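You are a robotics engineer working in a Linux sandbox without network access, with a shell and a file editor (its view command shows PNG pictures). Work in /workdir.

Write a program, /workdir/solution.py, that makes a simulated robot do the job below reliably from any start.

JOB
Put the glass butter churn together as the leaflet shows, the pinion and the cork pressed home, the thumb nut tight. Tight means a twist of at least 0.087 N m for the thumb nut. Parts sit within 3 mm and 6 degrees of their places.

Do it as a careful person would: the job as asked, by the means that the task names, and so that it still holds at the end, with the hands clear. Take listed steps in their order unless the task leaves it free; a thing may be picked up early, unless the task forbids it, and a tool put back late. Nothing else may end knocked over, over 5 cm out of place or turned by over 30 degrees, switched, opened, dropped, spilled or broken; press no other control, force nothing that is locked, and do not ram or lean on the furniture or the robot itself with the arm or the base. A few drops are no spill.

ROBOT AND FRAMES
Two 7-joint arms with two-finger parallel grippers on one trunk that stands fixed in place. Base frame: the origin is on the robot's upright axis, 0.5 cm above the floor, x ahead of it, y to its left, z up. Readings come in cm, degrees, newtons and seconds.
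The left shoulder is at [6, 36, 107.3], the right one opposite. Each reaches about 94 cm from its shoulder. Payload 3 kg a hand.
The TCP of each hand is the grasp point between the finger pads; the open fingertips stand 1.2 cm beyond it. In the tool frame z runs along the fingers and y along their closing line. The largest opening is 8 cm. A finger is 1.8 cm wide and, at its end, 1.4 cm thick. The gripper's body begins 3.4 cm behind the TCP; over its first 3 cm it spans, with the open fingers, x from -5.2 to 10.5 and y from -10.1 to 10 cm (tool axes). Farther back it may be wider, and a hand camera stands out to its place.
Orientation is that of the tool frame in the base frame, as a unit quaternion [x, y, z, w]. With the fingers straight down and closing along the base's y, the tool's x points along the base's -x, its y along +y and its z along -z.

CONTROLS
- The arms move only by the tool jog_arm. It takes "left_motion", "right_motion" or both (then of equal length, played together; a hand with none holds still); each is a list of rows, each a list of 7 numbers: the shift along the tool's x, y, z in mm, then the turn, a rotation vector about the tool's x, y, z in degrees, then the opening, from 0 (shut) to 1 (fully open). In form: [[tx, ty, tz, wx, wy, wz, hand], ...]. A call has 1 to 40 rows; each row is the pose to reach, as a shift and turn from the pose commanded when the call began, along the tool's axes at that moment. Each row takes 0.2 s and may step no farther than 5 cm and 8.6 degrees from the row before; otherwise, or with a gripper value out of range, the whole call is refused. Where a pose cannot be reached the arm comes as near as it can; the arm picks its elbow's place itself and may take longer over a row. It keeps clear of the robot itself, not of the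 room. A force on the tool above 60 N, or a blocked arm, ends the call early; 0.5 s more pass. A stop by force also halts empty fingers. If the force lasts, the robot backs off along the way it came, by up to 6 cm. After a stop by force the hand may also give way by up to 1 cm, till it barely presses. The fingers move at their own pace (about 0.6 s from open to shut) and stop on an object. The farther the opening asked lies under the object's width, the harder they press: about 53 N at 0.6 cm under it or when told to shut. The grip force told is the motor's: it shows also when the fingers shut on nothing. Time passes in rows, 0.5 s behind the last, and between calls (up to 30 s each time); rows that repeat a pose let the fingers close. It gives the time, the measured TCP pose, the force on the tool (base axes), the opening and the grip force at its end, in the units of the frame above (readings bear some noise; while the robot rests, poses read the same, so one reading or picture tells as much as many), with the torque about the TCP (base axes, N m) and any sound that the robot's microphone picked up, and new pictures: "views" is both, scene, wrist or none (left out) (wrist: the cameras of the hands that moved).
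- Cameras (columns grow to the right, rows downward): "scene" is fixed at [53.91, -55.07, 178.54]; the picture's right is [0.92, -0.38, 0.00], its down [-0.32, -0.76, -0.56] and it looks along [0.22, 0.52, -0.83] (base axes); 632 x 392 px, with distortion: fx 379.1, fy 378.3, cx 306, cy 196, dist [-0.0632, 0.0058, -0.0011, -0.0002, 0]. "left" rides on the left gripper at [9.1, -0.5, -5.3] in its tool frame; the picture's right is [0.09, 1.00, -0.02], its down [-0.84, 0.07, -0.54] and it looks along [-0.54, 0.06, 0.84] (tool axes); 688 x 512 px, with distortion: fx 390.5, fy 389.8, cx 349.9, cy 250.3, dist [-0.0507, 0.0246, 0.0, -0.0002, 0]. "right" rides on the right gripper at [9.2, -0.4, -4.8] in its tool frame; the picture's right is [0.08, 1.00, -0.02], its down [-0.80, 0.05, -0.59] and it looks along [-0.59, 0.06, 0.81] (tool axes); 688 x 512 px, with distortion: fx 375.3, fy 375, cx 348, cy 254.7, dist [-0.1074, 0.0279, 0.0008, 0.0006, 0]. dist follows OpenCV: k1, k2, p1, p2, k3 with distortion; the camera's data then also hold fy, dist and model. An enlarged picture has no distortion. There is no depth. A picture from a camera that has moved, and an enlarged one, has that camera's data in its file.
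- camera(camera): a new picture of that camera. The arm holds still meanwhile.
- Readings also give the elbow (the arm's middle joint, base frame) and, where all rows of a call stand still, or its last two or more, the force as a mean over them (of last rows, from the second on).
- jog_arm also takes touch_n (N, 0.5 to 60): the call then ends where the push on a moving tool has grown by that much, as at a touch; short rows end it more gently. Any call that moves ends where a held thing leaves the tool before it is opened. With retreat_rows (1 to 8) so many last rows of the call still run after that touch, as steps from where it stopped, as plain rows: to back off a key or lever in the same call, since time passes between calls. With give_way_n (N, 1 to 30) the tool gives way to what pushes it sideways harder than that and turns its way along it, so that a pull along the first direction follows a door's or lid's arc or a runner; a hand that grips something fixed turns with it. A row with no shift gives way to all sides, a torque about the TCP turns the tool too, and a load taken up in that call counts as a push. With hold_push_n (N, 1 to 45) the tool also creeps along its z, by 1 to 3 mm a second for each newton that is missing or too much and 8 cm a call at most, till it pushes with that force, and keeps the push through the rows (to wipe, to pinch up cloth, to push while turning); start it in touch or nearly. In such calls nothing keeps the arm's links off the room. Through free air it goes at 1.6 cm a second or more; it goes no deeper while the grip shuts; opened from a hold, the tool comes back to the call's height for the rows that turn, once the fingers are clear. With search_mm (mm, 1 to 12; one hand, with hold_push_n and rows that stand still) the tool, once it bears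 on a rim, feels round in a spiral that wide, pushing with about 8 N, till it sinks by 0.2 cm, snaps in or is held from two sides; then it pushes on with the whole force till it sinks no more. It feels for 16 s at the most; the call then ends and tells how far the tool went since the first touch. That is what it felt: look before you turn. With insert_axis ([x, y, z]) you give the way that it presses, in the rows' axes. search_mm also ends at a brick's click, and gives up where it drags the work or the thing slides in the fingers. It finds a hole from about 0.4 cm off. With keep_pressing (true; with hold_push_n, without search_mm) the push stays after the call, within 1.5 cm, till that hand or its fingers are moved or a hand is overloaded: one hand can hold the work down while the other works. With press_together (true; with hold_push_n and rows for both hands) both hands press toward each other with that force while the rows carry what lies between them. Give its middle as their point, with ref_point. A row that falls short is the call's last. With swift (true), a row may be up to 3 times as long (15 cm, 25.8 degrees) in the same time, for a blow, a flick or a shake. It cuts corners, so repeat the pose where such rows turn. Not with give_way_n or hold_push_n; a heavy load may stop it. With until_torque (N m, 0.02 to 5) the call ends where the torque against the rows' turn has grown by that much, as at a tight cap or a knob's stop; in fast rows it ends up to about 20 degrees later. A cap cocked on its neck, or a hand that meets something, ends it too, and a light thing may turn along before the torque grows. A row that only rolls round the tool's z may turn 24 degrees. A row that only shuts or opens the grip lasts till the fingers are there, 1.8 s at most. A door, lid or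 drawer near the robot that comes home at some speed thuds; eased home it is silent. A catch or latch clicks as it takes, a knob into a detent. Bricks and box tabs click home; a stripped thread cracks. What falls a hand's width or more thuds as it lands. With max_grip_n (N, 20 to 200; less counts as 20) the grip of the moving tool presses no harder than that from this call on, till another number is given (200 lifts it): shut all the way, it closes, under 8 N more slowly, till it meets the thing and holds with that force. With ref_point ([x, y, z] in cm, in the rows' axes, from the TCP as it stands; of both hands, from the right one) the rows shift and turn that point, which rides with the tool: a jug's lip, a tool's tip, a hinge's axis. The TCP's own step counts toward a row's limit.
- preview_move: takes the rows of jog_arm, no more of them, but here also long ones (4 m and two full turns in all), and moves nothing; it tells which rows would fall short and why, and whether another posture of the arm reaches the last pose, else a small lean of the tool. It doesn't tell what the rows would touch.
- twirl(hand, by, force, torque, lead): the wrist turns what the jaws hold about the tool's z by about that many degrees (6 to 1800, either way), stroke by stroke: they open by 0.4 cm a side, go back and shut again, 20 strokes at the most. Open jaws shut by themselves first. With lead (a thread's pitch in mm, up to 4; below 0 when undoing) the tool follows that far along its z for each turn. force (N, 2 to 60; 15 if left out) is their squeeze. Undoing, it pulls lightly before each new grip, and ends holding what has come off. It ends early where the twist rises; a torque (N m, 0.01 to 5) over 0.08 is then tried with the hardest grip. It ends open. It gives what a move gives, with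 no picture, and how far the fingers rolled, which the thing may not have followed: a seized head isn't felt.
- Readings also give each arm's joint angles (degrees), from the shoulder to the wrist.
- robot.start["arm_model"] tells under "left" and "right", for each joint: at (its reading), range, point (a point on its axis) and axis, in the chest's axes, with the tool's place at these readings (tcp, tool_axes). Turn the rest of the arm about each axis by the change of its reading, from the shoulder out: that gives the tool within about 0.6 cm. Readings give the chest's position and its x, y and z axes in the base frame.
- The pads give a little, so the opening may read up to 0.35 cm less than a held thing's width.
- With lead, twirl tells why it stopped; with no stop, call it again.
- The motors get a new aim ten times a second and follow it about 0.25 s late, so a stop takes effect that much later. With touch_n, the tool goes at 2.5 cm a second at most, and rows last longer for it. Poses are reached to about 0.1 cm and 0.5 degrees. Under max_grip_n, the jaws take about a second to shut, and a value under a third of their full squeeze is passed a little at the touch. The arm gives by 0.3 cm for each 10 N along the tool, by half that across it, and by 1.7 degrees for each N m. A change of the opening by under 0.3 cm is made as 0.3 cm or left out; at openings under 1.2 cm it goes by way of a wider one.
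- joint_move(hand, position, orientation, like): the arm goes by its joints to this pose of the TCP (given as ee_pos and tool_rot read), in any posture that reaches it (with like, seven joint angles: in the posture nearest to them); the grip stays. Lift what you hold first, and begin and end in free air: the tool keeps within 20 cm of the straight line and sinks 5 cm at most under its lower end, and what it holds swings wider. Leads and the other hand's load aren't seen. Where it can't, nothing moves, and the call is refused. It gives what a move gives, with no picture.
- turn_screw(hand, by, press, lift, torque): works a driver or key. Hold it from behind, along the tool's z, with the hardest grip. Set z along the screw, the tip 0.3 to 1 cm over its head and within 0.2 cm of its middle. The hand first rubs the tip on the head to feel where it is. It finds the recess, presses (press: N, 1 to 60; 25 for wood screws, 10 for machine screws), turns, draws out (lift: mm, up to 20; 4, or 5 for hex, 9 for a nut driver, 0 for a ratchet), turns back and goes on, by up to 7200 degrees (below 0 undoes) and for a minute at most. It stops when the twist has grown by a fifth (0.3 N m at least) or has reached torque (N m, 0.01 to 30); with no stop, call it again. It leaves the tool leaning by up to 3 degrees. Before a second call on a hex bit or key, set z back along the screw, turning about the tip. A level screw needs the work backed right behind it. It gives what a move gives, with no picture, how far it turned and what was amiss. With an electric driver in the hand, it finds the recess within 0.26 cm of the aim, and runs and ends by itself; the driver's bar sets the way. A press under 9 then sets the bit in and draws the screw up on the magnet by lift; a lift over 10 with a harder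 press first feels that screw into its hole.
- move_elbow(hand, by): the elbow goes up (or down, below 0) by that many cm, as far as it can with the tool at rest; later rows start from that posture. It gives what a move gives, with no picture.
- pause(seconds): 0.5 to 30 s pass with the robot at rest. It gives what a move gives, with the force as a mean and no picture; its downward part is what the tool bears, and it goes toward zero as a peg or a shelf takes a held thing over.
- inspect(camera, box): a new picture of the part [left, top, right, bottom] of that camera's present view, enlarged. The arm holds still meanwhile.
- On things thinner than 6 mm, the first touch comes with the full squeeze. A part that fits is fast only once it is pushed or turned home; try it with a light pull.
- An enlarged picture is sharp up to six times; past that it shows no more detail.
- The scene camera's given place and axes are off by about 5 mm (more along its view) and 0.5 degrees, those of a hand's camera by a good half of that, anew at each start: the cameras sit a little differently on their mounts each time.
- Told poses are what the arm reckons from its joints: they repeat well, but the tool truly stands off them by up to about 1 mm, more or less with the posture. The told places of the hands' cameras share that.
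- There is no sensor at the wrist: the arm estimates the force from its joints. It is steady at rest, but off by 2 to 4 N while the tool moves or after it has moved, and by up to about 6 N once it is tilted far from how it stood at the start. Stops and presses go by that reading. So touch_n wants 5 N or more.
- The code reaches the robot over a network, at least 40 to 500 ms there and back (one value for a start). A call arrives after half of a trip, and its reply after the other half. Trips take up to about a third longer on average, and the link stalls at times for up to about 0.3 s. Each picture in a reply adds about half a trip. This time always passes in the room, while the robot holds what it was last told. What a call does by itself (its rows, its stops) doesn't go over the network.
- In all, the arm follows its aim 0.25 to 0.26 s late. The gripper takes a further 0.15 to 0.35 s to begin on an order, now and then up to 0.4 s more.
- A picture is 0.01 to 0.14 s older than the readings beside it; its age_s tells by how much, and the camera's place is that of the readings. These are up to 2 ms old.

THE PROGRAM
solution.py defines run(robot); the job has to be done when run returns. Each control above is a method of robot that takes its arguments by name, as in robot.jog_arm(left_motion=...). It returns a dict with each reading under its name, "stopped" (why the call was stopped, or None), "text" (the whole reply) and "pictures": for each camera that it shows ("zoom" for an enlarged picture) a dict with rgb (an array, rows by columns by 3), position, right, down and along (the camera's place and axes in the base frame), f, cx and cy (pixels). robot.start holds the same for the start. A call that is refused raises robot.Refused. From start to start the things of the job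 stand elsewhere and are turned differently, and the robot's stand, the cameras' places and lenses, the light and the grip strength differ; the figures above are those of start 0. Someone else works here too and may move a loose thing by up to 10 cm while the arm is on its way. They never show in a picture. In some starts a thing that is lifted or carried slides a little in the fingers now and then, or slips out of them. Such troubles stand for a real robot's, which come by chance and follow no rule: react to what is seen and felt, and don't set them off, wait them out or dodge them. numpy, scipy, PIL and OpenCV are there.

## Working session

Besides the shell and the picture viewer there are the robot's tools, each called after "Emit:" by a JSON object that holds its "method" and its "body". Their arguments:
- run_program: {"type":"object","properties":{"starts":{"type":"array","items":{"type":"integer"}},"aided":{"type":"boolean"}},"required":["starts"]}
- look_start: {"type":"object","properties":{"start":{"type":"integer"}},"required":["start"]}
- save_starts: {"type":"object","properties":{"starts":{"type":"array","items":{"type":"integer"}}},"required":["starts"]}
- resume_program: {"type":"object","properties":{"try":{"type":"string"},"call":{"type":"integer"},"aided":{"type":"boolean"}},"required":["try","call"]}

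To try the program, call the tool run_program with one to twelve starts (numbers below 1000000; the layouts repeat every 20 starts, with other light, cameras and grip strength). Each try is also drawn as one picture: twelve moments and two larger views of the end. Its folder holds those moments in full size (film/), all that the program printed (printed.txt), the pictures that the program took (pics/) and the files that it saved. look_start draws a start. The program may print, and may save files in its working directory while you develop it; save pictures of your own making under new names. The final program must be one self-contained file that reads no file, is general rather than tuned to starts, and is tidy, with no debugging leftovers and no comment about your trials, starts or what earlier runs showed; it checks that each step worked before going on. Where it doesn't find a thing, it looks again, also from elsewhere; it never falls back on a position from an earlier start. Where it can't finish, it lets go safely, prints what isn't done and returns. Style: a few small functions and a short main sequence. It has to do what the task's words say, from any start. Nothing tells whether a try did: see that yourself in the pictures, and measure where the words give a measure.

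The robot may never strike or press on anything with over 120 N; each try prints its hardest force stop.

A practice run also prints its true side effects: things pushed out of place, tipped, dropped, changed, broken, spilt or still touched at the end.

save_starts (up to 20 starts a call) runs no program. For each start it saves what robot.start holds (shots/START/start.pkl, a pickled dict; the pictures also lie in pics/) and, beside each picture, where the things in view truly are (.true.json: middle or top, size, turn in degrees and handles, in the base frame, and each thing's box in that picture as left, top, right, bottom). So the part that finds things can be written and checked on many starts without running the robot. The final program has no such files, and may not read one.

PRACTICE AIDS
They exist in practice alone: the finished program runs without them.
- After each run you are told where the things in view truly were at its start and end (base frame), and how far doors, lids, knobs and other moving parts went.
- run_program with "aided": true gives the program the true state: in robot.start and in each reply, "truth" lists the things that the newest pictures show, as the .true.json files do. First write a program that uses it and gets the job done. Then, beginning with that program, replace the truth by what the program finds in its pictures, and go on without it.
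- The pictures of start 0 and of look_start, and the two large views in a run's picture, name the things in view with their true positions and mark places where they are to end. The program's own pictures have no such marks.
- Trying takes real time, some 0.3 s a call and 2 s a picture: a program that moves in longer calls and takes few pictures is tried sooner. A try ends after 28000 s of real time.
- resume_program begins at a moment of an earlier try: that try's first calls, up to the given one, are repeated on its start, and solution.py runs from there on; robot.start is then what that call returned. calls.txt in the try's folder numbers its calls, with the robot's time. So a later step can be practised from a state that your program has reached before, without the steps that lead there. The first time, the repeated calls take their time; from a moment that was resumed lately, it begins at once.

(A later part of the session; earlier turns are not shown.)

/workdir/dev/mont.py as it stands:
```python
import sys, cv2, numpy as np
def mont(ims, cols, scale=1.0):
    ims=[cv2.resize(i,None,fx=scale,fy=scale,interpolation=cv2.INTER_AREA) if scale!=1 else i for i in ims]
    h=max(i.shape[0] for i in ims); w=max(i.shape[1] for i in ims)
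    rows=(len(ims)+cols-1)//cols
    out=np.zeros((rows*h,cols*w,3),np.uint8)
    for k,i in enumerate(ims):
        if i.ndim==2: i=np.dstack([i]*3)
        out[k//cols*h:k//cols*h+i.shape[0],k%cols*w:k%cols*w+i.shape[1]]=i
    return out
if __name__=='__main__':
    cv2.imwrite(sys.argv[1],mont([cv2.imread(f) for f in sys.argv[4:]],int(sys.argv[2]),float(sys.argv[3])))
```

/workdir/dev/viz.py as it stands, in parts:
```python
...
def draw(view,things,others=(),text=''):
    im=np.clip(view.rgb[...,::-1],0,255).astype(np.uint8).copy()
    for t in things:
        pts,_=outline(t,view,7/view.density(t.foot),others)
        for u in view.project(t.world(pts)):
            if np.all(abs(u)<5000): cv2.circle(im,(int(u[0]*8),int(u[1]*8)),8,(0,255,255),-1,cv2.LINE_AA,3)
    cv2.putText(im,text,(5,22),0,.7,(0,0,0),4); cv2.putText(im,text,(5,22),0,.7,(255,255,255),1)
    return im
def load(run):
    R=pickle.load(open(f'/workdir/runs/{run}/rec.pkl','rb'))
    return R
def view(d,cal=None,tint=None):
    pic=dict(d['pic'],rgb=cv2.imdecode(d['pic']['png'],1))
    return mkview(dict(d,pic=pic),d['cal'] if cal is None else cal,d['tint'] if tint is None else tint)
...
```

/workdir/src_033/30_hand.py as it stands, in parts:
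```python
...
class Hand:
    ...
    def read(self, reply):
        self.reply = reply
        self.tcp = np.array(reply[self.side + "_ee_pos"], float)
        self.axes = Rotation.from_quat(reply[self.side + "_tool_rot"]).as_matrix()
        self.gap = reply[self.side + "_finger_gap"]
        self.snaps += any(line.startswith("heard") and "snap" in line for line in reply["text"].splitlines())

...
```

```bash
cd /workdir && cat src/50_job.py
```

```text
# ---------------------------------------------------------------- choosing how to hold the hand

def seat_of(bench, name):
    """A part as it is to sit on its base."""
    step = STEPS[name]
    base = bench.things[step.base]
    yaw = base.yaw
    if name == "lid":   # its stud is to point away from the hand that will turn the nut
        hand = nearer_hand(bench)
        yaw = hand.facing(base.foot) + (30 if hand.side == "left" else -5)
    foot = base.foot + (level(base.yaw) * step.seat[0] + UP * step.seat[1]) * bench.scale
    return Thing(name, foot, bench.scale, turn(UP * yaw))


def nearer_hand(bench):
    return min(bench.hands.values(), key=lambda hand: norm(bench.things["jar"].foot - hand.shoulder))


def opening_for(part):
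    return round(max(STEPS[part.name].width * part.scale[0] + 1.1, 2.6), 1)


def strain(bench, hand, part, heading, lean, rise):
    """How awkward a grip is: crowded, near the end of the arm's reach (up to `rise` above it), or askew."""
    point = grip_point(part, lean)
    posts = np.vstack([bench.cylinders(without=part.name), part.cylinders()])
    posts = posts[norm(posts[:, :2] - point[:2]) > posts[:, 3]]
    body = point + gripper_points(opening_for(part)) @ attitude(heading, lean).T
    room = np.maximum(norm(body[:, None, :2] - posts[:, :2]) - posts[:, 3], body[:, 2:] - posts[:, 2]).min(0)
    spare = min(hand.spare_reach(point + UP * z, heading, lean) for z in (0, rise))
    return (5 * (room.min(initial=9) < 0.1) + 0.4 * (np.maximum(1.2 - room, 0) ** 2).sum() + 10 * (spare < 0.2)
            + 0.2 * max(2.5 - spare, 0) + abs(heading - hand.facing(point)) * (lean + 3) / 8000)


def plan(bench, hand, part, goal, leans, any_turn):
    """The least awkward way to bring a part to a goal: strain, lean, heading to take it, heading to leave it."""
    rise = 15 if part.name == "paddle" else 8 if part.name == "lid" else 4
    options = []
    for lean in leans:
        takes, leaves = hand.headings(part.foot, lean), hand.headings(goal.foot, lean)
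        costs = np.add.outer([strain(bench, hand, part, heading, lean, rise) for heading in takes],
                             [strain(bench, hand, goal, heading, lean, rise) for heading in leaves])
        if not any_turn:
            costs += (wrap(leaves - takes[:, None] - goal.yaw + part.yaw) / (25 if part.name == "lid" else 8)) ** 2
        take, leave = np.unravel_index(costs.argmin(), costs.shape)
        options.append((costs.min() + 0.01 * abs(lean - leans[0]), lean, takes[take], leaves[leave]))
    return min(options)


# ---------------------------------------------------------------- handling a part

def has_lost(hand):
    return hand.gap < 0.3 * STEPS[hand.hold.name].width


def check_hold(hand):
    """Measures how the part sits in the fingers."""
    part = hand.held
    if has_lost(hand):
        raise Trouble(f"the {part.name} is not in the fingers")
    yaws = (0, -5, 5, -10, 10) if part.shape.wires or part.shape.turns else (0,)
    fits = []
    for margin, tips in ((0.4, (0,)), (1.2, (-7, 7, -15, 15, -24, 24, -34, 34))):
        view = hand.zoom(part.hull(), 1.5 * margin)
        guesses = [part.swung(UP * yaw, hand.tcp).swung(hand.axes[:, 1] * tip, hand.tcp) for yaw in yaws for tip in tips]
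        fits += [fit([view], search(view, guess, margin, margin / 8)[0], freedom(0.3, 0.3, 3), reach=12)
                 for guess in guesses]
        seen, share = max(fits, key=lambda found: found[1])
        if share > 0.7:
            break
    if share > 0.5:
        hand.held = seen
    if share <= 0.5 or seen.tilt > 10:
        raise Trouble(f"the {part.name} does not sit well in the fingers")


def straddle(bench, hand, point):
    """Lowers the open fingers round a part."""
    hand.move(at_height(point, hand.aim[2]))
    if hand.move(point, step=0.5, touch_n=10) and hand.tcp[2] > point[2] + 0.2:
        bench.snags += [[*(hand.tcp + hand.axes @ [-0.5, side * (hand.gap / 2 + 0.7), 1]), 0.4] for side in (-1, 1)]
        raise Trouble("the fingers met something on their way down")
    hand.settle(0.07)


def pick(bench, hand, name, heading, lean):
    hand.grip(opening_for(bench.things[name]))
    part = bench.examine(hand, name, heading, lean, freedom(height=0.2, tilt=2))
    straddle(bench, hand, grip_point(part, lean))
    hand.held, hand.origin = bench.things.pop(name), (part, heading)
    hand.grip(0, max_grip_n=STEPS[name].squeeze)
    hand.move(hand.aim + UP * 2.5, step=0.8)
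    check_hold(hand)


def pose_for(hand, goal, heading, keyed=False):
    """The TCP's place, heading and lean that stand the held part upright at a goal."""
    lean = np.clip(np.degrees(np.arctan2(hand.hold.axes[0, 2], -hand.hold.axes[2, 2])), -10, 55)
    lean = hand.lean if abs(lean - hand.lean) < 1 else lean
    if keyed:
        heading += wrap(goal.yaw - bearing(attitude(heading, lean) @ hand.hold.axes[:, 0]))
    return goal.foot - attitude(heading, lean) @ hand.hold.foot, heading, lean


def lower(hand, height):
    """Lowers the held part till it bears on something. Gives how far above this height its foot stays."""
    for _ in range(2):
        hand.move(hand.aim - UP * (hand.held.foot[2] - height + 0.9), step=0.25, touch_n=7)
        if hand.held.foot[2] - height < 0.2 or has_lost(hand):
            break
    return hand.held.foot[2] - height


def release(bench, hand):
    part = hand.held
    hand.loosen(opening_for(part))
    hand.held = None
    bench.things[part.name] = part
    hand.move(hand.aim + UP * 2.5, step=1)


def put_down(bench, hand, goal, heading):
    bench.travel(hand, *pose_for(hand, replace(goal, foot=goal.foot + UP * 2.6), heading))
    hand.settle(0.07)
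    lower(hand, goal.foot[2])
    release(bench, hand)


def turn_round(bench, hand, name, yaw):
    """Lifts a part with the hand upright and puts it down again, turned toward a yaw."""
    goal = replace(bench.things[name], axes=turn(UP * yaw))
    _, lean, take, leave = plan(bench, hand, bench.things[name], goal, (0,), any_turn=False)
    pick(bench, hand, name, take, lean)
    put_down(bench, hand, hand.origin[0], leave)


def take_up(bench, hand, name):
    """Picks a part up so that it can be fitted. Gives the heading to fit it with."""
    leans, keyed = (35, 41, 47), bool(SHAPES[name].turns)
    for _ in range(3):
        part, seat = bench.things[name], seat_of(bench, name)
        least, _, best_take, best_leave = plan(bench, hand, replace(part, axes=seat.axes), seat, leans, any_turn=True)
        cost, lean, take, leave = plan(bench, hand, part, seat, leans, any_turn=not keyed)
        if cost < least + 1:
            break
        turn_round(bench, hand, name, seat.yaw + best_take - best_leave)
    pick(bench, hand, name, take, lean)
    return leave


# ---------------------------------------------------------------- fitting a part

def find_entry(bench, hand, name, heading):
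    """Looks past the held part at the point where it has to be threaded on."""
    step, seat = STEPS[name], seat_of(bench, name)
    point, heading, lean = pose_for(hand, seat, heading, keyed=name == "wheel")
    back = 2.8 + hand.hold.cylinders()[:, 3].max()
    point = point + UP * ((step.entry - step.seat[1]) * bench.scale[2] + 1.5) - level(heading) * back
    bench.behold(hand, step.guide, point, heading, lean, freedom(height=0.04, tilt=2 * (name == "lid")))
    if name == "lid":
        return bench.things["paddle"].world([0, 0, 16.4])
    entry = bench.things[step.base].world([step.seat[0], 0, step.entry])
    if not step.mark:
        return entry
    slack = 1.0 if name == "cork" else 0.2
    mark, share = recognise(hand.zoom(entry[None], 1 + slack), Thing(step.mark, entry, bench.scale), slack,
                            freedom(0.1, 0.02))
    if share < mark.shape.found:
        raise Trouble(f"the {step.mark} for the {name} does not show")
    return mark.foot


def thread_on(bench, hand, name, heading):
    """Brings the held part over its place and down onto it."""
    for trial in range(5):
        entry = find_entry(bench, hand, name, heading) + (trial > 1) * 0.1 * level(trial * 120)
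        seat = seat_of(bench, name)
        above = replace(seat, foot=entry + UP * 0.5)
        bench.travel(hand, *pose_for(hand, above, heading, keyed=name == "wheel"))
        check_hold(hand)
        point, heading, lean = pose_for(hand, above, heading, keyed=name == "wheel")
        hand.move(at_height(point, hand.aim[2]), heading, lean)
        if not hand.move(point, step=0.5, touch_n=10):
            hand.settle(0.035)
            if name == "lid" and not hand.move(hand.aim - UP * 2.8, step=0.25, touch_n=8):
                hand.move(hand.aim + at_height(seat.foot - entry, -1), step=0.3, touch_n=10)   # rights the paddle
            if -0.75 < lower(hand, seat.foot[2]) < STEPS[name].proud:
                return
        if has_lost(hand):
            raise Trouble(f"the {name} has left the fingers")
        hand.move(at_height(hand.aim, max(point[2], hand.aim[2]) + 0.5), step=0.5)
    raise Trouble(f"the {name} does not go on")


def press_home(hand, snaps):
    """Presses the held part till one more snap is heard. The fingers may slide down it, so they take it anew."""
    for _ in range(3):
        hand.press(45)
        hand.press(3, dwell=4)
        if hand.snaps > snaps:
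            return
        part = hand.held
        hand.loosen(opening_for(part))
        hand.move(hand.aim + 0.3 * UP - 0.15 * level(hand.heading))
        hand.grip(0)
        hand.held = part
        if has_lost(hand):
            break
    raise Impasse(f"the {hand.hold.name} does not snap home")


def is_seated(bench, name):
    part, seat = bench.things[name], seat_of(bench, name)
    loose = 2 if name == "paddle" else 1   # it leans till the lid holds it
    return norm((part.foot - seat.foot)[:2]) < 0.6 * loose > abs(part.foot - seat.foot)[2] and part.tilt < 6 * loose


def install(bench, name):
    """Takes a part and fits it. A snap, or else a look, tells that it sits in its place."""
    hand = bench.engage(STEPS[name].side)
    unknown = [other for other in STEPS if other not in bench.things and STEPS[other].side == hand.side]
    if name in unknown:
        bench.scan(hand, name, unknown[1:])
    if not is_seated(bench, name):
        snaps = hand.snaps
        thread_on(bench, hand, name, take_up(bench, hand, name))
        if STEPS[name].pressed:
            press_home(hand, snaps)
            release(bench, hand)
        else:
            release(bench, hand)
            point = hand.aim + UP * 2 - level(hand.heading) * 5
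            bench.behold(hand, name, point, hand.heading, hand.lean, freedom(height=0.08, tilt=2))
            if not is_seated(bench, name):
                raise Trouble(f"the {name} does not sit in its place")
    bench.fitted.append(name)


# ---------------------------------------------------------------- the thumb nut

PITCH, NUT_HOME = 0.125, 4.75


def behold_churn(bench, hand):
    """Finds how the churn stands by its two gears. Gives its yaw."""
    heading = hand.facing(bench.things["lid"].foot)
    point = bench.things["lid"].world([2, 0, 13]) - level(heading) * 5
    for name in ("pinion", "wheel"):
        bench.behold(hand, name, point, heading, 35, freedom(height=0.04), slack=1.6)
    return bench.things["lid"].yaw


def straddle_nut(bench, hand):
    """Puts the open fingers round the nut. Gives the point that they turn about."""
    hand.grip(opening_for(bench.things["nut"]))
    bench.behold(hand, "wheel", seat_of(bench, "nut").foot + UP * 4, bench.things["wheel"].yaw, 35, freedom())
    centre = at_height(bench.things["wheel"].foot, bench.things["lid"].world([0, 0, NUT_HOME + 0.45])[2] + 1.42)
    straddle(bench, hand, centre)
    return centre


def churn_swing(bench, hand):
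    """How far the churn has turned clockwise round the held nut since it was last seen."""
    wheel = bench.things["wheel"]
    seen = bench.glance(hand, wheel, 0.6, freedom(0.3, 0.02, 0.3))[0]
    if not seen or hand.gap < 0.7 * STEPS["nut"].width:
        raise Trouble("the nut is no longer between the fingers")
    swing = wrap(wheel.yaw - seen.yaw)
    lid = bench.things["lid"].swung(-UP * swing, wheel.foot)
    bench.note(replace(lid, foot=lid.foot + at_height(seen.foot - wheel.foot, 0)))
    return swing


def stroke_nut(bench, hand, angle, push, looks):
    """Turns the nut by an angle, or till the churn comes along. Gives the churn's swing at each look."""
    opening, swings = hand.opening, []
    hand.grip(0, max_grip_n=200)
    while len(swings) < looks and sum(swings[-2:]) < 11:
        hand.press(push, 0 if swings else 4, -angle / looks)
        swings.append(churn_swing(bench, hand))
    bench.screwed += len(swings) * angle / looks - sum(swings)
    hand.press(3, dwell=2)
    hand.loosen(opening)
    return swings


def screw_nut(bench):
    """Runs the nut down in strokes that keep clear of the crank handle.

    The hand presses on the nut meanwhile, which brakes the churn on the counter with well over the twist
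    that is asked for. So the nut is tight when it drags the churn round in the middle of a stroke.
    """
    hand = bench.engage(nearer_hand(bench).side)
    yaw, centre = behold_churn(bench, hand), straddle_nut(bench, hand)
    half = min(np.degrees(np.arccos((1.62 / bench.scale[0] + 0.32) / HANDLE)), 37.5)
    thread = 360 * (STEPS["nut"].seat[1] - NUT_HOME) * bench.scale[2] / PITCH
    push, looks, swings = 12, 1, [0]
    while len(swings) == looks and bench.screwed < 2 * thread:
        if bench.screwed > 0.8 * thread or swings[-1] > half:
            push, looks = 25, 5
        wheel = bench.things["wheel"]
        if norm((wheel.foot - centre)[:2]) > 0.3:
            centre = at_height((wheel.foot + centre) / 2, centre[2])
        hand.move(centre, wheel.yaw + half, 35)
        hand.settle(0.12)
        swings = stroke_nut(bench, hand, 2 * half, push, looks)
    hand.move(hand.aim + UP * 3, step=1)
    if wrap(yaw - behold_churn(bench, hand)) < 6 or not 0.5 < bench.screwed / thread < 2:
        raise Trouble("the nut does not get tight")


# ---------------------------------------------------------------- the job

def recover(bench, missing):
    """Frees the hands, putting back what they hold, and looks for what is missing."""
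    hand = bench.working
    if hand.hold and has_lost(hand):
        missing = hand.hold.name
        release(bench, hand)
    elif hand.hold:
        put_down(bench, hand, *hand.origin)
    else:
        let_go(bench)
    if missing:
        bench.scan(hand, missing)
    else:
        bench.park(hand)


def let_go(bench):
    """Opens the working hand where it is, after setting down what it holds, and lifts it clear."""
    hand = bench.working
    if hand.hold:
        lower(hand, bench.counter)
        release(bench, hand)
    elif hand.opening == 0:
        hand.grip(hand.gap + 1.2)
        hand.move(hand.aim + UP * 3, step=1)


def perform(bench, step):
    """Does a step, and after trouble puts things right and does it again."""
    trouble = None
    for _ in range(7):
        try:
            if trouble:
                recover(bench, trouble.missing)
            return bench.survey() if step == "survey" else screw_nut(bench) if step == "screw" else install(bench, step)
        except Trouble as new_trouble:
            trouble = new_trouble
    raise Impasse(trouble)


ORDER = ("survey", "paddle", "lid", "pinion", "wheel", "washer", "nut", "screw", "cork")


def run(robot):
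    bench = Bench(robot)
    for number, step in enumerate(ORDER):
        try:
            perform(bench, step)
        except (Impasse, robot.Refused) as reason:
            print(f"Stopped, because {reason}. Not done: {', '.join(ORDER[number:])}.")
            break
    try:
        let_go(bench)
        bench.park(bench.working)
    except (Trouble, robot.Refused) as reason:
        print(f"The hand could not be taken clear: {reason}.")
```

```bash
cd /workdir && cat dev/lib.py dev/log.py dev/rec.py dev/resume.py dev/ed.py dev/sum.sh dev/f.sh dev/show.py
```

```text
import glob,sys,pickle,json,time
sys.path.insert(0,'/workdir/dev')
from mont import mont
for _f in sorted(glob.glob('/workdir/src/*.py')): exec(compile(open(_f).read(),_f,'exec'))
np.set_printoptions(suppress=True, precision=2, linewidth=200)
exec(open('/workdir/dev/viz.py').read())
# ---- dev: logging
import time as _time
FITS=[]; DEPTH=[0]; CLOCK=[0,None]
LOG=open('log.txt','w'); _print=print
def say(*a): _print(f'{CLOCK[0]:4.0f} #{CLOCK[1].n}'+' '*DEPTH[0],*a,file=LOG,flush=True)
def print(*a): say('PRINT',*a)
def _fmt(x):
    if isinstance(x,Thing):
        s=f'{x.name}{x.foot} y{x.yaw:.0f} t{x.tilt:.1f}'
        if x.name in TRUTH and 'jar' in TRUTH: t=true_thing(x.name); s+=f' ERR{x.foot-t.foot} y{wrap(x.yaw-t.yaw):.0f} t{TRUTH[x.name]["tilt"]}'
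        return s
    if isinstance(x,(float,np.floating)): return f'{x:.2f}'
    if isinstance(x,(tuple,list)): return ' '.join(_fmt(y) for y in x)
    if isinstance(x,View): return f'v{x.index}'
    if isinstance(x,(Bench,Hand)) or x is None or isinstance(x,np.ndarray) and x.size>3: return ''
    return str(x)
def _trace(owner,name,enter=False,extra=None):
    f=owner[name] if isinstance(owner,dict) else getattr(owner,name)
    def g(*a,**k):
        if enter: say('>',name,_fmt(a)); DEPTH[0]+=1
        try: r=f(*a,**k)
        finally: DEPTH[0]-=enter
        if not enter: say(name,_fmt(r),extra(*a,**k) if extra else '')
        return r
    owner.__setitem__(name,g) if isinstance(owner,dict) else setattr(owner,name,g)
_fit=fit
def fit(views,guess,spread,others=(),reach=8):
    t,q=_fit(views,guess,spread,others,reach); FITS.append(([v.index for v in views],dict(vars(t)),q,[dict(vars(o)) for o in others],dict(vars(guess)))); return t,q
def _best(): return f'q{max(f[2] for f in FITS if f[0]==FITS[-1][0]):.2f} v{FITS[-1][0]}'
_jog=Hand.jog
def _j(self,rows,**k):
    r=_jog(self,rows,**k); CLOCK[0]=self.reply['time']; heard=[l for l in self.reply['text'].split('\n') if l.startswith('heard')]+[l[-70:] for l in self.reply['text'].split('\n') if 'out of reach' in l]
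    if r or heard or k.get('hold_push_n',0)>14: say('  jog',k.keys()-{'insert_axis'},str(r).replace('the force on the tool changed by as much as was asked','touch').replace('stopped in ','').split(';')[0][:110],*heard,self.tcp,'f',self.reply[self.side+'_wrist_force'],'gap',self.gap)
    return r
Hand.jog=_j
G=globals()
for n in ('install','turn_round','pick','thread_on','screw_nut','recover','put_down','stand_up'):
    if n in G: _trace(G,n,True)
for n in ('plan','lower','rough_lid','press_home','behold_churn'): _trace(G,n)
_trace(G,'is_seated',extra=lambda b,n:f'SEAT {n} {b.things[n].foot-seat_of(b,n).foot} {b.things[n].tilt:.1f}' if norm(b.things[n].foot-seat_of(b,n).foot)<3 else '')
_trace(G,'churn_swing',extra=lambda b,h:f"screwed {b.screwed:.0f} tw {h.reply[h.side+'_wrist_torque'][2] if h.side+'_wrist_torque' in h.reply else ''} gap {h.gap}")
_trace(Hand,'rest_at',extra=lambda h,p:f"{h.tcp} {h.reply[h.side+'_joint angles']} {h.reply['stopped']}")
_ti=Trouble.__init__
def _t(s,m,missing=None): _ti(s,m,missing); say('PRINT trouble:',m[:90])
Trouble.__init__=_t
_recognise=recognise; RECOG=[]
def recognise(view,guess,slack,spread,others=()):
    r=_recognise(view,guess,slack,spread,others); RECOG.append((view.index,dict(vars(guess)),slack,spread,[dict(vars(o)) for o in others],dict(vars(r[0])),r[1])); return r
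_trace(G,'find_entry',extra=lambda b,h,n,*a:(_best(),true_thing(STEPS[n].base).world([STEPS[n].seat[0],0,STEPS[n].entry]) if TRUTH else ''))
_trace(G,'check_hold',extra=lambda h,*a:f'{_fmt(h.held)} {_best()} gap {h.gap} in hand {h.hold.foot}')
_trace(Bench,'glance',extra=lambda b,h,g,*a:f'({g.name} q{FITS[-1][2]:.2f})'+(f' true {TRUTH[g.name]["centre"]} t{TRUTH[g.name]["tilt"]}' if FITS[-1][2]<.5 and g.name in TRUTH else '')); _trace(Bench,'examine'); _trace(Bench,'scan',True)
_trace(Bench,'take_measure',extra=lambda b,p:f'{b.counter:.2f} {b.scale*100}'+(f' true {true_thing("jar").foot[2]} {true_thing("jar").scale*100}' if 'jar' in TRUTH else ''))
_settle=Hand.settle
def _s(h,w):
    n=CLOCK[1].n; _settle(h,w)
    if w<.1: say('settle',w,CLOCK[1].n-n)
Hand.settle=_s
_trace(Hand,'calibrate',extra=lambda h:(h.camera_shift,_best()))
def _pack(o):
    if isinstance(o,(Bench,Hand,Thing,View)): return ('@',type(o).__name__,{k:_pack(v) for k,v in vars(o).items() if k not in('robot','reply','rgb','smooth','origin')})
    if isinstance(o,dict): return {k:_pack(v) for k,v in o.items()}
    if isinstance(o,np.ndarray): return ('@','arr',o.tolist())
    return o.item() if isinstance(o,np.generic) else o
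def _unpack(o):
    if isinstance(o,tuple) and o[:1]==('@',):
        if o[1]=='arr': return np.array(o[2])
        x=object.__new__(G[o[1]]); vars(x).update(_unpack(o[2])); return x
    return {k:_unpack(v) for k,v in o.items()} if isinstance(o,dict) else o
_perform=perform
def perform(bench,name):
    open('states.txt','a').write(repr((name,CLOCK[1].n,_pack(bench),TRUTH))+'\n'); return _perform(bench,name)
STATE=None
def _resume(robot):
    name,robot.n,b,T=STATE; TRUTH.update(T); bench=_unpack(b)
    for h in bench.hands.values(): h.robot=robot; h.reply=robot.start
    bench.working=bench.hands[bench.working.side]
    for n in ORDER[ORDER.index(name):][:STEPCOUNT]: perform(bench,n)
    bench.park(bench.working)
def _final():
    j=true_thing('jar'); l=true_thing('lid'); o=[]
    for n,s in STEPS.items():
        b=j if s.base=='jar' else l; t=true_thing(n); d=t.foot-b.world([s.seat[0],0,NUT_HOME if n=='nut' else s.seat[1]])
        o.append(f"{n[:3]} {norm(d[:2]):.1f}/{d[2]:+.1f}/{TRUTH[n]['tilt']}")
    say('FINAL',*o)
_run=run
def run(robot):
    CLOCK[1]=robot=Spy(robot); t0=_time.process_time()
    try: (_resume if STATE else _run)(robot)
    except Exception as e:
        import traceback; say('CRASH',repr(e),[f.name for f in traceback.extract_tb(e.__traceback__) if f.name!='g']); _print('CRASH',repr(e))
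    finally:
        if TRUTH: robot.camera(camera='scene'); _final()
        say('END cpu',round(_time.process_time()-t0),'pics',len(REC)); pickle.dump(REC,open('rec.pkl','wb')); pickle.dump(FITS,open('fits.pkl','wb')); pickle.dump(RECOG,open('recog.pkl','wb'))
# ---- dev: record views and truth
import pickle
np.set_printoptions(suppress=True, precision=2, linewidth=200)
REC=[]; TRUTH={}; TAG=['']
def _key(n): return n.split()[-1].replace('bung','cork') if 'board' not in n else n.split()[1]+'board'
def _truth(r):
    for t in r.get('truth',[]) or []: TRUTH[_key(t['name'])]=t
    return r
class Spy:
    def __init__(s,robot): s._r=robot; s.start=_truth(robot.start); s.Refused=robot.Refused; s.n=0
    def __getattr__(s,k):
        def f(**kw): s.n+=1; return _truth(getattr(s._r,k)(**kw))
        return f
_vinit=View.__init__
def _v(self,picture,hand):
    _vinit(self,picture,hand); self.index=len(REC)
    pic=dict(picture); pic['png']=cv2.imencode('.png',np.asarray(pic.pop('rgb'),np.uint8))[1]
    REC.append(dict(pic=pic,side=hand.side,p=hand.tcp,R=hand.axes,gap=hand.gap,tint=0,cal=(hand.camera_turn,hand.camera_shift),tag=TAG[0],T=dict(TRUTH)))
View.__init__=_v
def true_thing(n,T=TRUTH):
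    t=T[n]; sx=T['jar']['size'][0]/11.6; sz=T['jar']['size'][2]/13.16
    return Thing(n,np.array([*t['centre'][:2],t['foot_top_z'][0]]),np.array([sx,sx,sz]),turn(UP*t['yaw']))
"""resume.py RUN STEP [count]: builds solution.py to go on from the start of STEP of that run; prints the call number"""
import sys,subprocess
st=[l for l in open(f'/workdir/runs/{sys.argv[1]}/states.txt') if l.startswith(f"('{sys.argv[2]}'")][0]
open('/tmp/state.py','w').write(f'STATE={st}STEPCOUNT={(sys.argv[3:] or [99])[0]}\n')
subprocess.run('python3 dev/build.py dev/rec.py dev/log.py /tmp/state.py'.split()+sys.argv[4:]); print('call',eval(st)[1])
def sub(path,a,b):
    path='/workdir/'+{'t':'src/10_things.py','v':'src/20_vision.py','h':'src/30_hand.py','b':'src/40_bench.py','j':'src/50_job.py'}.get(path,path)
    s=open(path).read(); assert s.count(a)==1,(path,s.count(a),a); open(path,'w').write(s.replace(a,b))
def setdef(path,name,text):
    """replace a top-level or method def by name"""
    import re
    path='/workdir/'+{'t':'src/10_things.py','v':'src/20_vision.py','h':'src/30_hand.py','b':'src/40_bench.py','j':'src/50_job.py'}.get(path,path)
    L=open(path).read().split('\n'); i=[k for k,l in enumerate(L) if re.match(r'\s*def '+name+r'\(',l)]; assert len(i)==1,(name,i); i=i[0]
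    ind=len(L[i])-len(L[i].lstrip()); j=i+1
    while j<len(L) and (not L[j].strip() or len(L[j])-len(L[j].lstrip())>ind): j+=1
    while not L[j-1].strip(): j-=1
    L[i:j]=text.strip('\n').split('\n') if text.strip() else []
    open(path,'w').write('\n'.join(L))
for r in runs/$1*; do echo "== ${r#runs/} $(grep END $r/log.txt | tr -s ' ') $(grep -o 'FINAL.*' $r/log.txt)"; grep -E 'PRINT|CRASH|left the tool|crack|thud' $r/log.txt | tr -s ' ' | cut -c1-130 | head -${2:-5}; done
# f.sh RUN from to n [exclude]
sed -n "/$2/,/$3/p" runs/$1/log.txt | grep -v " plan ${5:+\|$5}" | sed 's/ in hand/ ih/; s/(right hand): //; s/(left hand): //; s/  */ /g; s/\[ /[/g; s/array//; s/ t0 / /' | head -$4 | cut -c1-${W:-135}; echo
"""show.py run view... : draws the best fits on recorded views"""
exec(open('/workdir/dev/lib.py').read())
run=sys.argv[1]; R=load(run); F=pickle.load(open(f'/workdir/runs/{run}/fits.pkl','rb')); ims=[]
for a in sys.argv[2:]:
    i=int(a.rstrip('r')); f=[x for x in F if x[0]==[i]]
    if f and a[-1]!='r': b=max(f,key=lambda x:x[2]); ims.append(draw(view(R[i]),[Thing(**b[1])],[Thing(**o) for o in b[3]],f'{i} {b[1]["name"]} {b[2]:.2f}'))
    else: ims.append(draw(view(R[i]),[],text=str(i)))
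n=len(ims); cv2.imwrite('/tmp/a.png',mont(ims,2 if n in(2,4) else 3 if n<10 else 4,.7 if n<5 else .6 if n<10 else .5))
```

```bash
cd /workdir && cat dev/viz.py; W=170 bash dev/f.sh 036_start78 "install *paddle" END 30; W=170 bash dev/f.sh 036_start87 "examine *lid" END 32
```

```text
from types import SimpleNamespace as NS
def mkview(d,cal=None,tint=np.zeros(2)):
    h=NS(tcp=np.array(d['p']),axes=np.array(d['R']),gap=d['gap'],tint=tint,camera_turn=np.eye(3),camera_shift=np.zeros(3))
    if cal is not None: h.camera_turn,h.camera_shift=cal
    return View(d['pic'],h)
def draw(view,things,others=(),text=''):
    im=np.clip(view.rgb[...,::-1],0,255).astype(np.uint8).copy()
    for t in things:
        pts,_=outline(t,view,7/view.density(t.foot),others)
        for u in view.project(t.world(pts)):
            if np.all(abs(u)<5000): cv2.circle(im,(int(u[0]*8),int(u[1]*8)),8,(0,255,255),-1,cv2.LINE_AA,3)
    cv2.putText(im,text,(5,22),0,.7,(0,0,0),4); cv2.putText(im,text,(5,22),0,.7,(255,255,255),1)
    return im
def load(run):
    R=pickle.load(open(f'/workdir/runs/{run}/rec.pkl','rb'))
    return R
def view(d,cal=None,tint=None):
    pic=dict(d['pic'],rgb=cv2.imdecode(d['pic']['png'],1))
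    return mkview(dict(d,pic=pic),d['cal'] if cal is None else cal,d['tint'] if tint is None else tint)
def true_thing(n,T):
    t=T[n]; sx=T['jar']['size'][0]/11.6; sz=T['jar']['size'][2]/13.16
    return Thing(n,np.array([*t['centre'][:2],t['foot_top_z'][0]]),np.array([sx,sx,sz]),turn(UP*t['yaw']))
NOCAL=(np.eye(3),np.zeros(3))
def tint_of(R,side):
    return np.median(np.vstack([chroma(view(d).rgb)[:300].reshape(-1,2) for d in R if d['tag']=='survey' and d['side']==side]),0)
def zooms(R,n): return [d for d in R if d['tag']==n and 'dist' not in d['pic']]
STARTS=[20,21,22,23,25,30,33,36]
 50 #48 > install paddle
 50 #48 is_seated False 
 50 #48 > pick paddle 6.59 35
 54 #52 glance paddle[63.75 42.52 84.53] y31 t0.5 ERR[0.15 -0.08 -0.07] y-90 v25 (paddle q0.89)
 56 #54 glance paddle[63.81 42.54 84.65] y31 t1.0 ERR[0.21 -0.06 0.05] y-90 v26 (paddle q0.86)
 56 #54 examine paddle[63.74 42.52 84.73] y31 t0.4 ERR[0.14 -0.08 0.13] y-90 
 60 #57 settle 0.07 1
 64 #61 check_hold paddle[65.02 42.47 87.25] y33 t7.8 ERR[1.42 -0.13 1.55] y-92 q0.58 v[28] gap 0.6 ih [-6.92 0.23 12.36]
 64 #61 > thread_on paddle -19.42
 70 #65 glance jar[71.02 13.17 83.58] y0 t0.0 ERR[0.12 -0.03 -0.12] y119 v29 (jar q0.88)
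 70 #65 find_entry [71.02 13.17 86.54] ('q0.88 v[29]', ([70.9 , 13.2 , 86.71]))
 72 #68 check_hold paddle[68.63 14.06 96.25] y12 t6.5 ERR[-0.17 -0.14 2.15] y-88 t22 q0.73 v[31] gap 0.62 ih [-9.03 0.13 11.28]
 79 #71 settle 0.035 1
 82 #72 lower -0.94 
 87 #76 glance v32 (jar q0.05) true [64.8, 15.2, 89.8] t0
 87 #76 PRINT trouble: the jar is not where it was
 87 #76 > recover jar
 87 #76 > put_down paddle[63.74 42.52 84.73] y31 t0.4 ERR[0.84 26.32 -9.97] y-70 t33 6.59
 92 #79 settle 0.07 0
 96 #80 lower -0.87 
 98 #82 > scan jar
 102 #86 glance jar[64.82 15.1 83.56] y-0 t0.0 ERR[0.02 -0.1 -0.14] y123 v34 (jar q0.89)
 102 #86 > install paddle
 102 #86 is_seated False 
 102 #86 > pick paddle 6.46 35
 107 #89 glance v35 (paddle q0.32) true [64.7, 42.1, 88.2] t81
 107 #89 PRINT trouble: the paddle is not where it was
 107 #89 > recover paddle
 107 #89 > scan paddle
 109 #92 glance v37 (paddle q0.30) true [64.7, 42.1, 88.2] t81

 31 #29 examine lid[66.71 23.19 87.78] y20 t0.0 ERR[0.11 -0.01 -0.02] y0 
 31 #29 take_measure 86.77 [93.47 93.47 101.28] true 86.8 [93.97 93.97 99.54]
 34 #32 glance paddle[71.83 36.44 87.78] y17 t0.0 ERR[0.03 0.04 -0.02] y91 v19 (paddle q0.90)
 36 #34 glance paddle[71.83 36.41 87.78] y16 t0.0 ERR[0.03 0.01 -0.02] y90 v20 (paddle q0.79)
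 36 #34 examine paddle[71.83 36.42 87.78] y16 t0.0 ERR[0.03 0.02 -0.02] y90 
 36 #34 take_measure 86.78 [93.47 93.47 100.24] true 86.8 [93.97 93.97 99.54]
 36 #34 > install paddle
 36 #34 is_seated False 
 36 #34 > pick paddle 0.36 35
 40 #38 glance paddle[71.84 36.38 87.72] y16 t0.2 ERR[0.04 -0.02 -0.08] y90 v21 (paddle q0.86)
 41 #40 glance paddle[72.06 35.65 87.67] y17 t3.0 ERR[0.26 -0.75 -0.13] y91 v22 (paddle q0.65)
 41 #40 examine paddle[72.07 35.62 87.78] y17 t3.1 ERR[0.27 -0.78 -0.02] y91 
 44 #42 settle 0.07 0
 47 #46 check_hold paddle[72.06 35.65 90.27] y17 t3.1 ERR[0.26 -0.75 -0.03] y91 q0.61 v[24] gap 0.74 ih [-8.69 0.8 12.72]
 47 #46 > thread_on paddle -27.72
 54 #50 glance jar[72.33 1.1 86.8 ] y-0 t0.0 ERR[0.03 -0. -0. ] y-23 v25 (jar q0.91)
 54 #50 find_entry [72.33 1.1 90.05] ('q0.91 v[25]', ([72.3 , 1.1 , 90.04]))
 55 #53 check_hold paddle[72.42 1.16 100.56] y-11 t2.9 ERR[-0.08 -0.84 0.06] y91 q0.62 v[27] gap 0.74 ih [-8.61 0.76 12.69]
 66 #60 settle 0.035 5
 68 #61 jog {'touch_n'} row 5 touch [72.47 1.77 105.36] f [-0.6, 0.2, -0.8] gap 0.74
 69 #62 jog {'touch_n'} row 3 touch [72.47 1.81 105.36] f [0.7, -1.0, -1.0] gap 0.74
 69 #62 lower 2.23 
 73 #66 glance jar[72.34 1.1 86.81] y-0 t0.0 ERR[0.04 0. 0.01] y-23 v28 (jar q0.90)
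 73 #66 find_entry [72.34 1.1 90.07] ('q0.90 v[28]', ([72.3 , 1.1 , 90.04]))
 74 #69 check_hold paddle[73.28 1.33 100.72] y-9 t8.0 ERR[0.88 -0.67 0.12] y95 q0.61 v[30] gap 0.74 ih [-7.91 0.17 13.01]
 83 #73 settle 0.035 2
 84 #74 jog {'touch_n'} row 5 touch [73.44 0.67 105.2 ] f [0.1, 0.7, 1.0] gap 0.74
 86 #75 jog {'touch_n'} row 4 touch [73.42 0.68 105.2 ] f [-0.6, 0.4, -0.3] gap 0.74
 86 #75 lower 2.20 
 90 #79 glance jar[72.33 1.13 86.92] y-0 t0.0 ERR[0.03 0.03 0.12] y-23 v31 (jar q0.92)
 90 #79 find_entry [72.33 1.13 90.18] ('q0.92 v[31]', ([72.3 , 1.1 , 90.04]))
 92 #83 check_hold paddle[72.22 1.02 100.62] y-16 t1.7 ERR[-0.08 -0.18 0.52] y89 t8 q0.58 v[33] gap 0.74 ih [-7.93 0.24 13.12]
```

```bash
cd /workdir && python3 dev/show.py 036_start78 25 26 27 28 30 31 && cp /tmp/a.png /tmp/a78.png; python3 dev/show.py 036_start87 21 22 23 24 26 27 && cp /tmp/a.png /tmp/a87.png
```

```text
(no output)
```

View /tmp/a78.png

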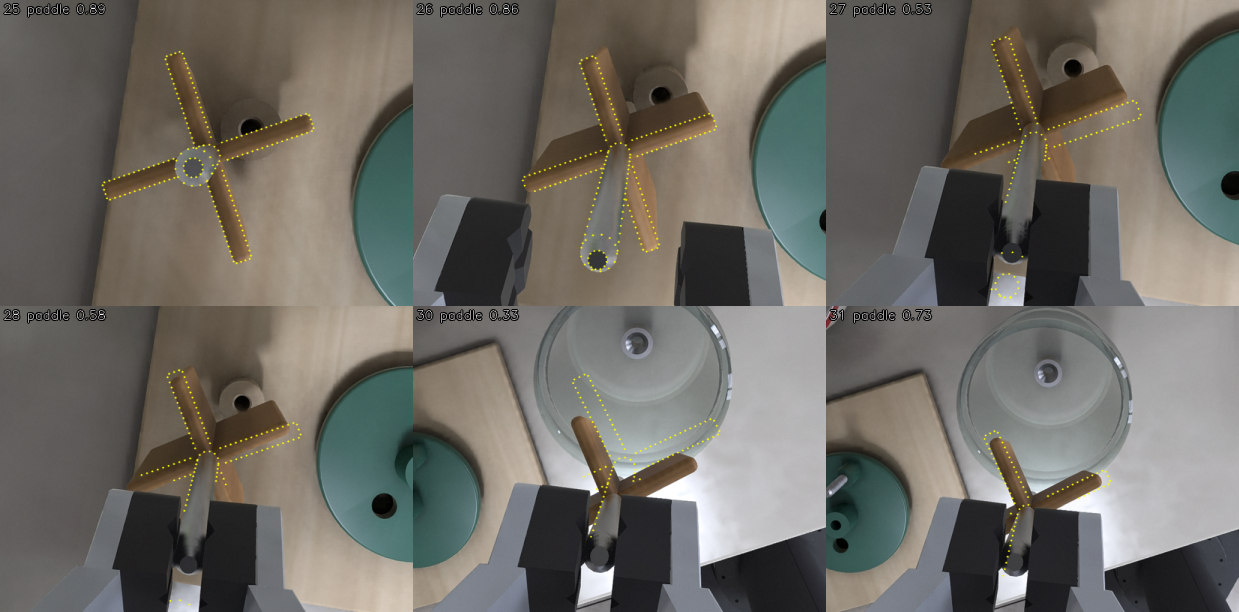

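View /tmp/a87.png

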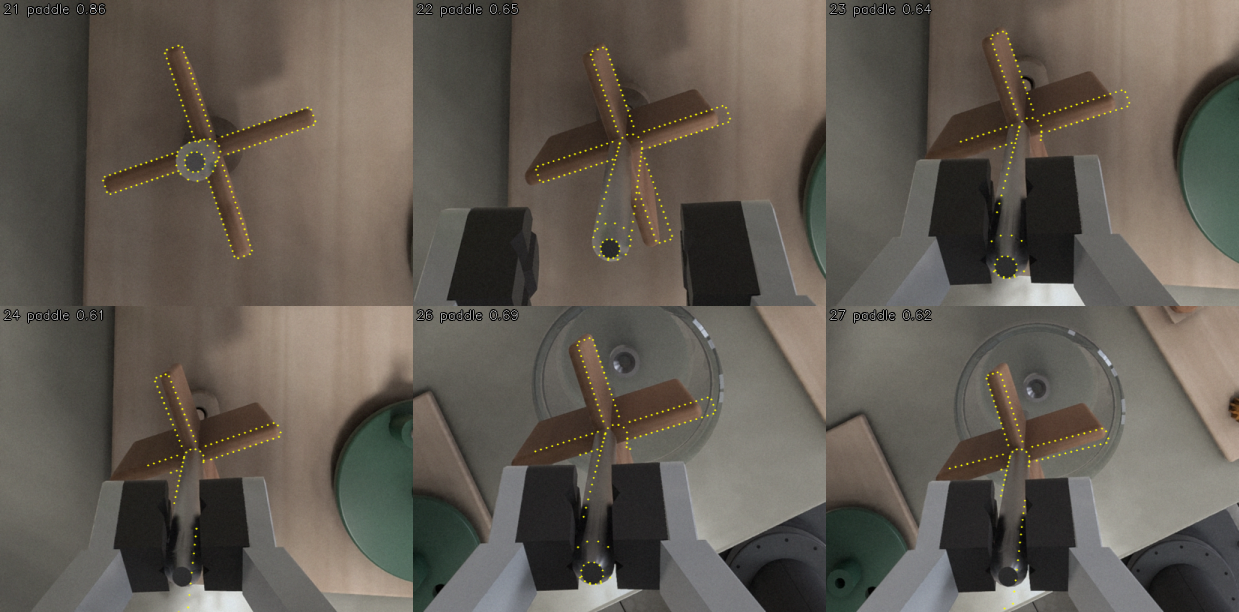

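```bash
cd /workdir && python3 - <<'E'
exec(open('dev/lib.py').read())
ims=[]
for run,vs in (('036_start78',(35,36)),('036_start87',(37,38))):
    R=load(run)
    for i in vs: ims.append(draw(view(R[i]),[],text=f'{run} {i}'))
cv2.imwrite('/tmp/a.png',mont(ims,2,.9))
E
grep -h "left the tool\|trouble" runs/03[36]*/log.txt | sed 's/.*trouble/trouble/' | cut -c1-70 | sort | uniq -c | sort -rn | head -20; ls runs | tr '\n' ' ' | cut -c1-100
```

```text
      6 trouble: the fingers met something on their way down
      4 trouble: the paddle is not where it was
      4 trouble: the nut is no longer between the fingers
      3 trouble: the washer does not go on
      3 trouble: the nut is not where it was
      1 trouble: the wheel is not in the fingers
      1 trouble: the wheel does not sit well in the fingers
      1 trouble: the lid is not in the fingers
      1 trouble: the lid does not sit in its place
      1 trouble: the jar is not where it was
      1  288 #177     jog set() row 4 (right hand): the held thing left the to
      1  116 #90      jog set() row 4 (left hand): the held thing left the too
002_start0 003_start4 004_start4 005_start4 005_start8 005_start9 006_start7 007_start7 008_start7 0
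```

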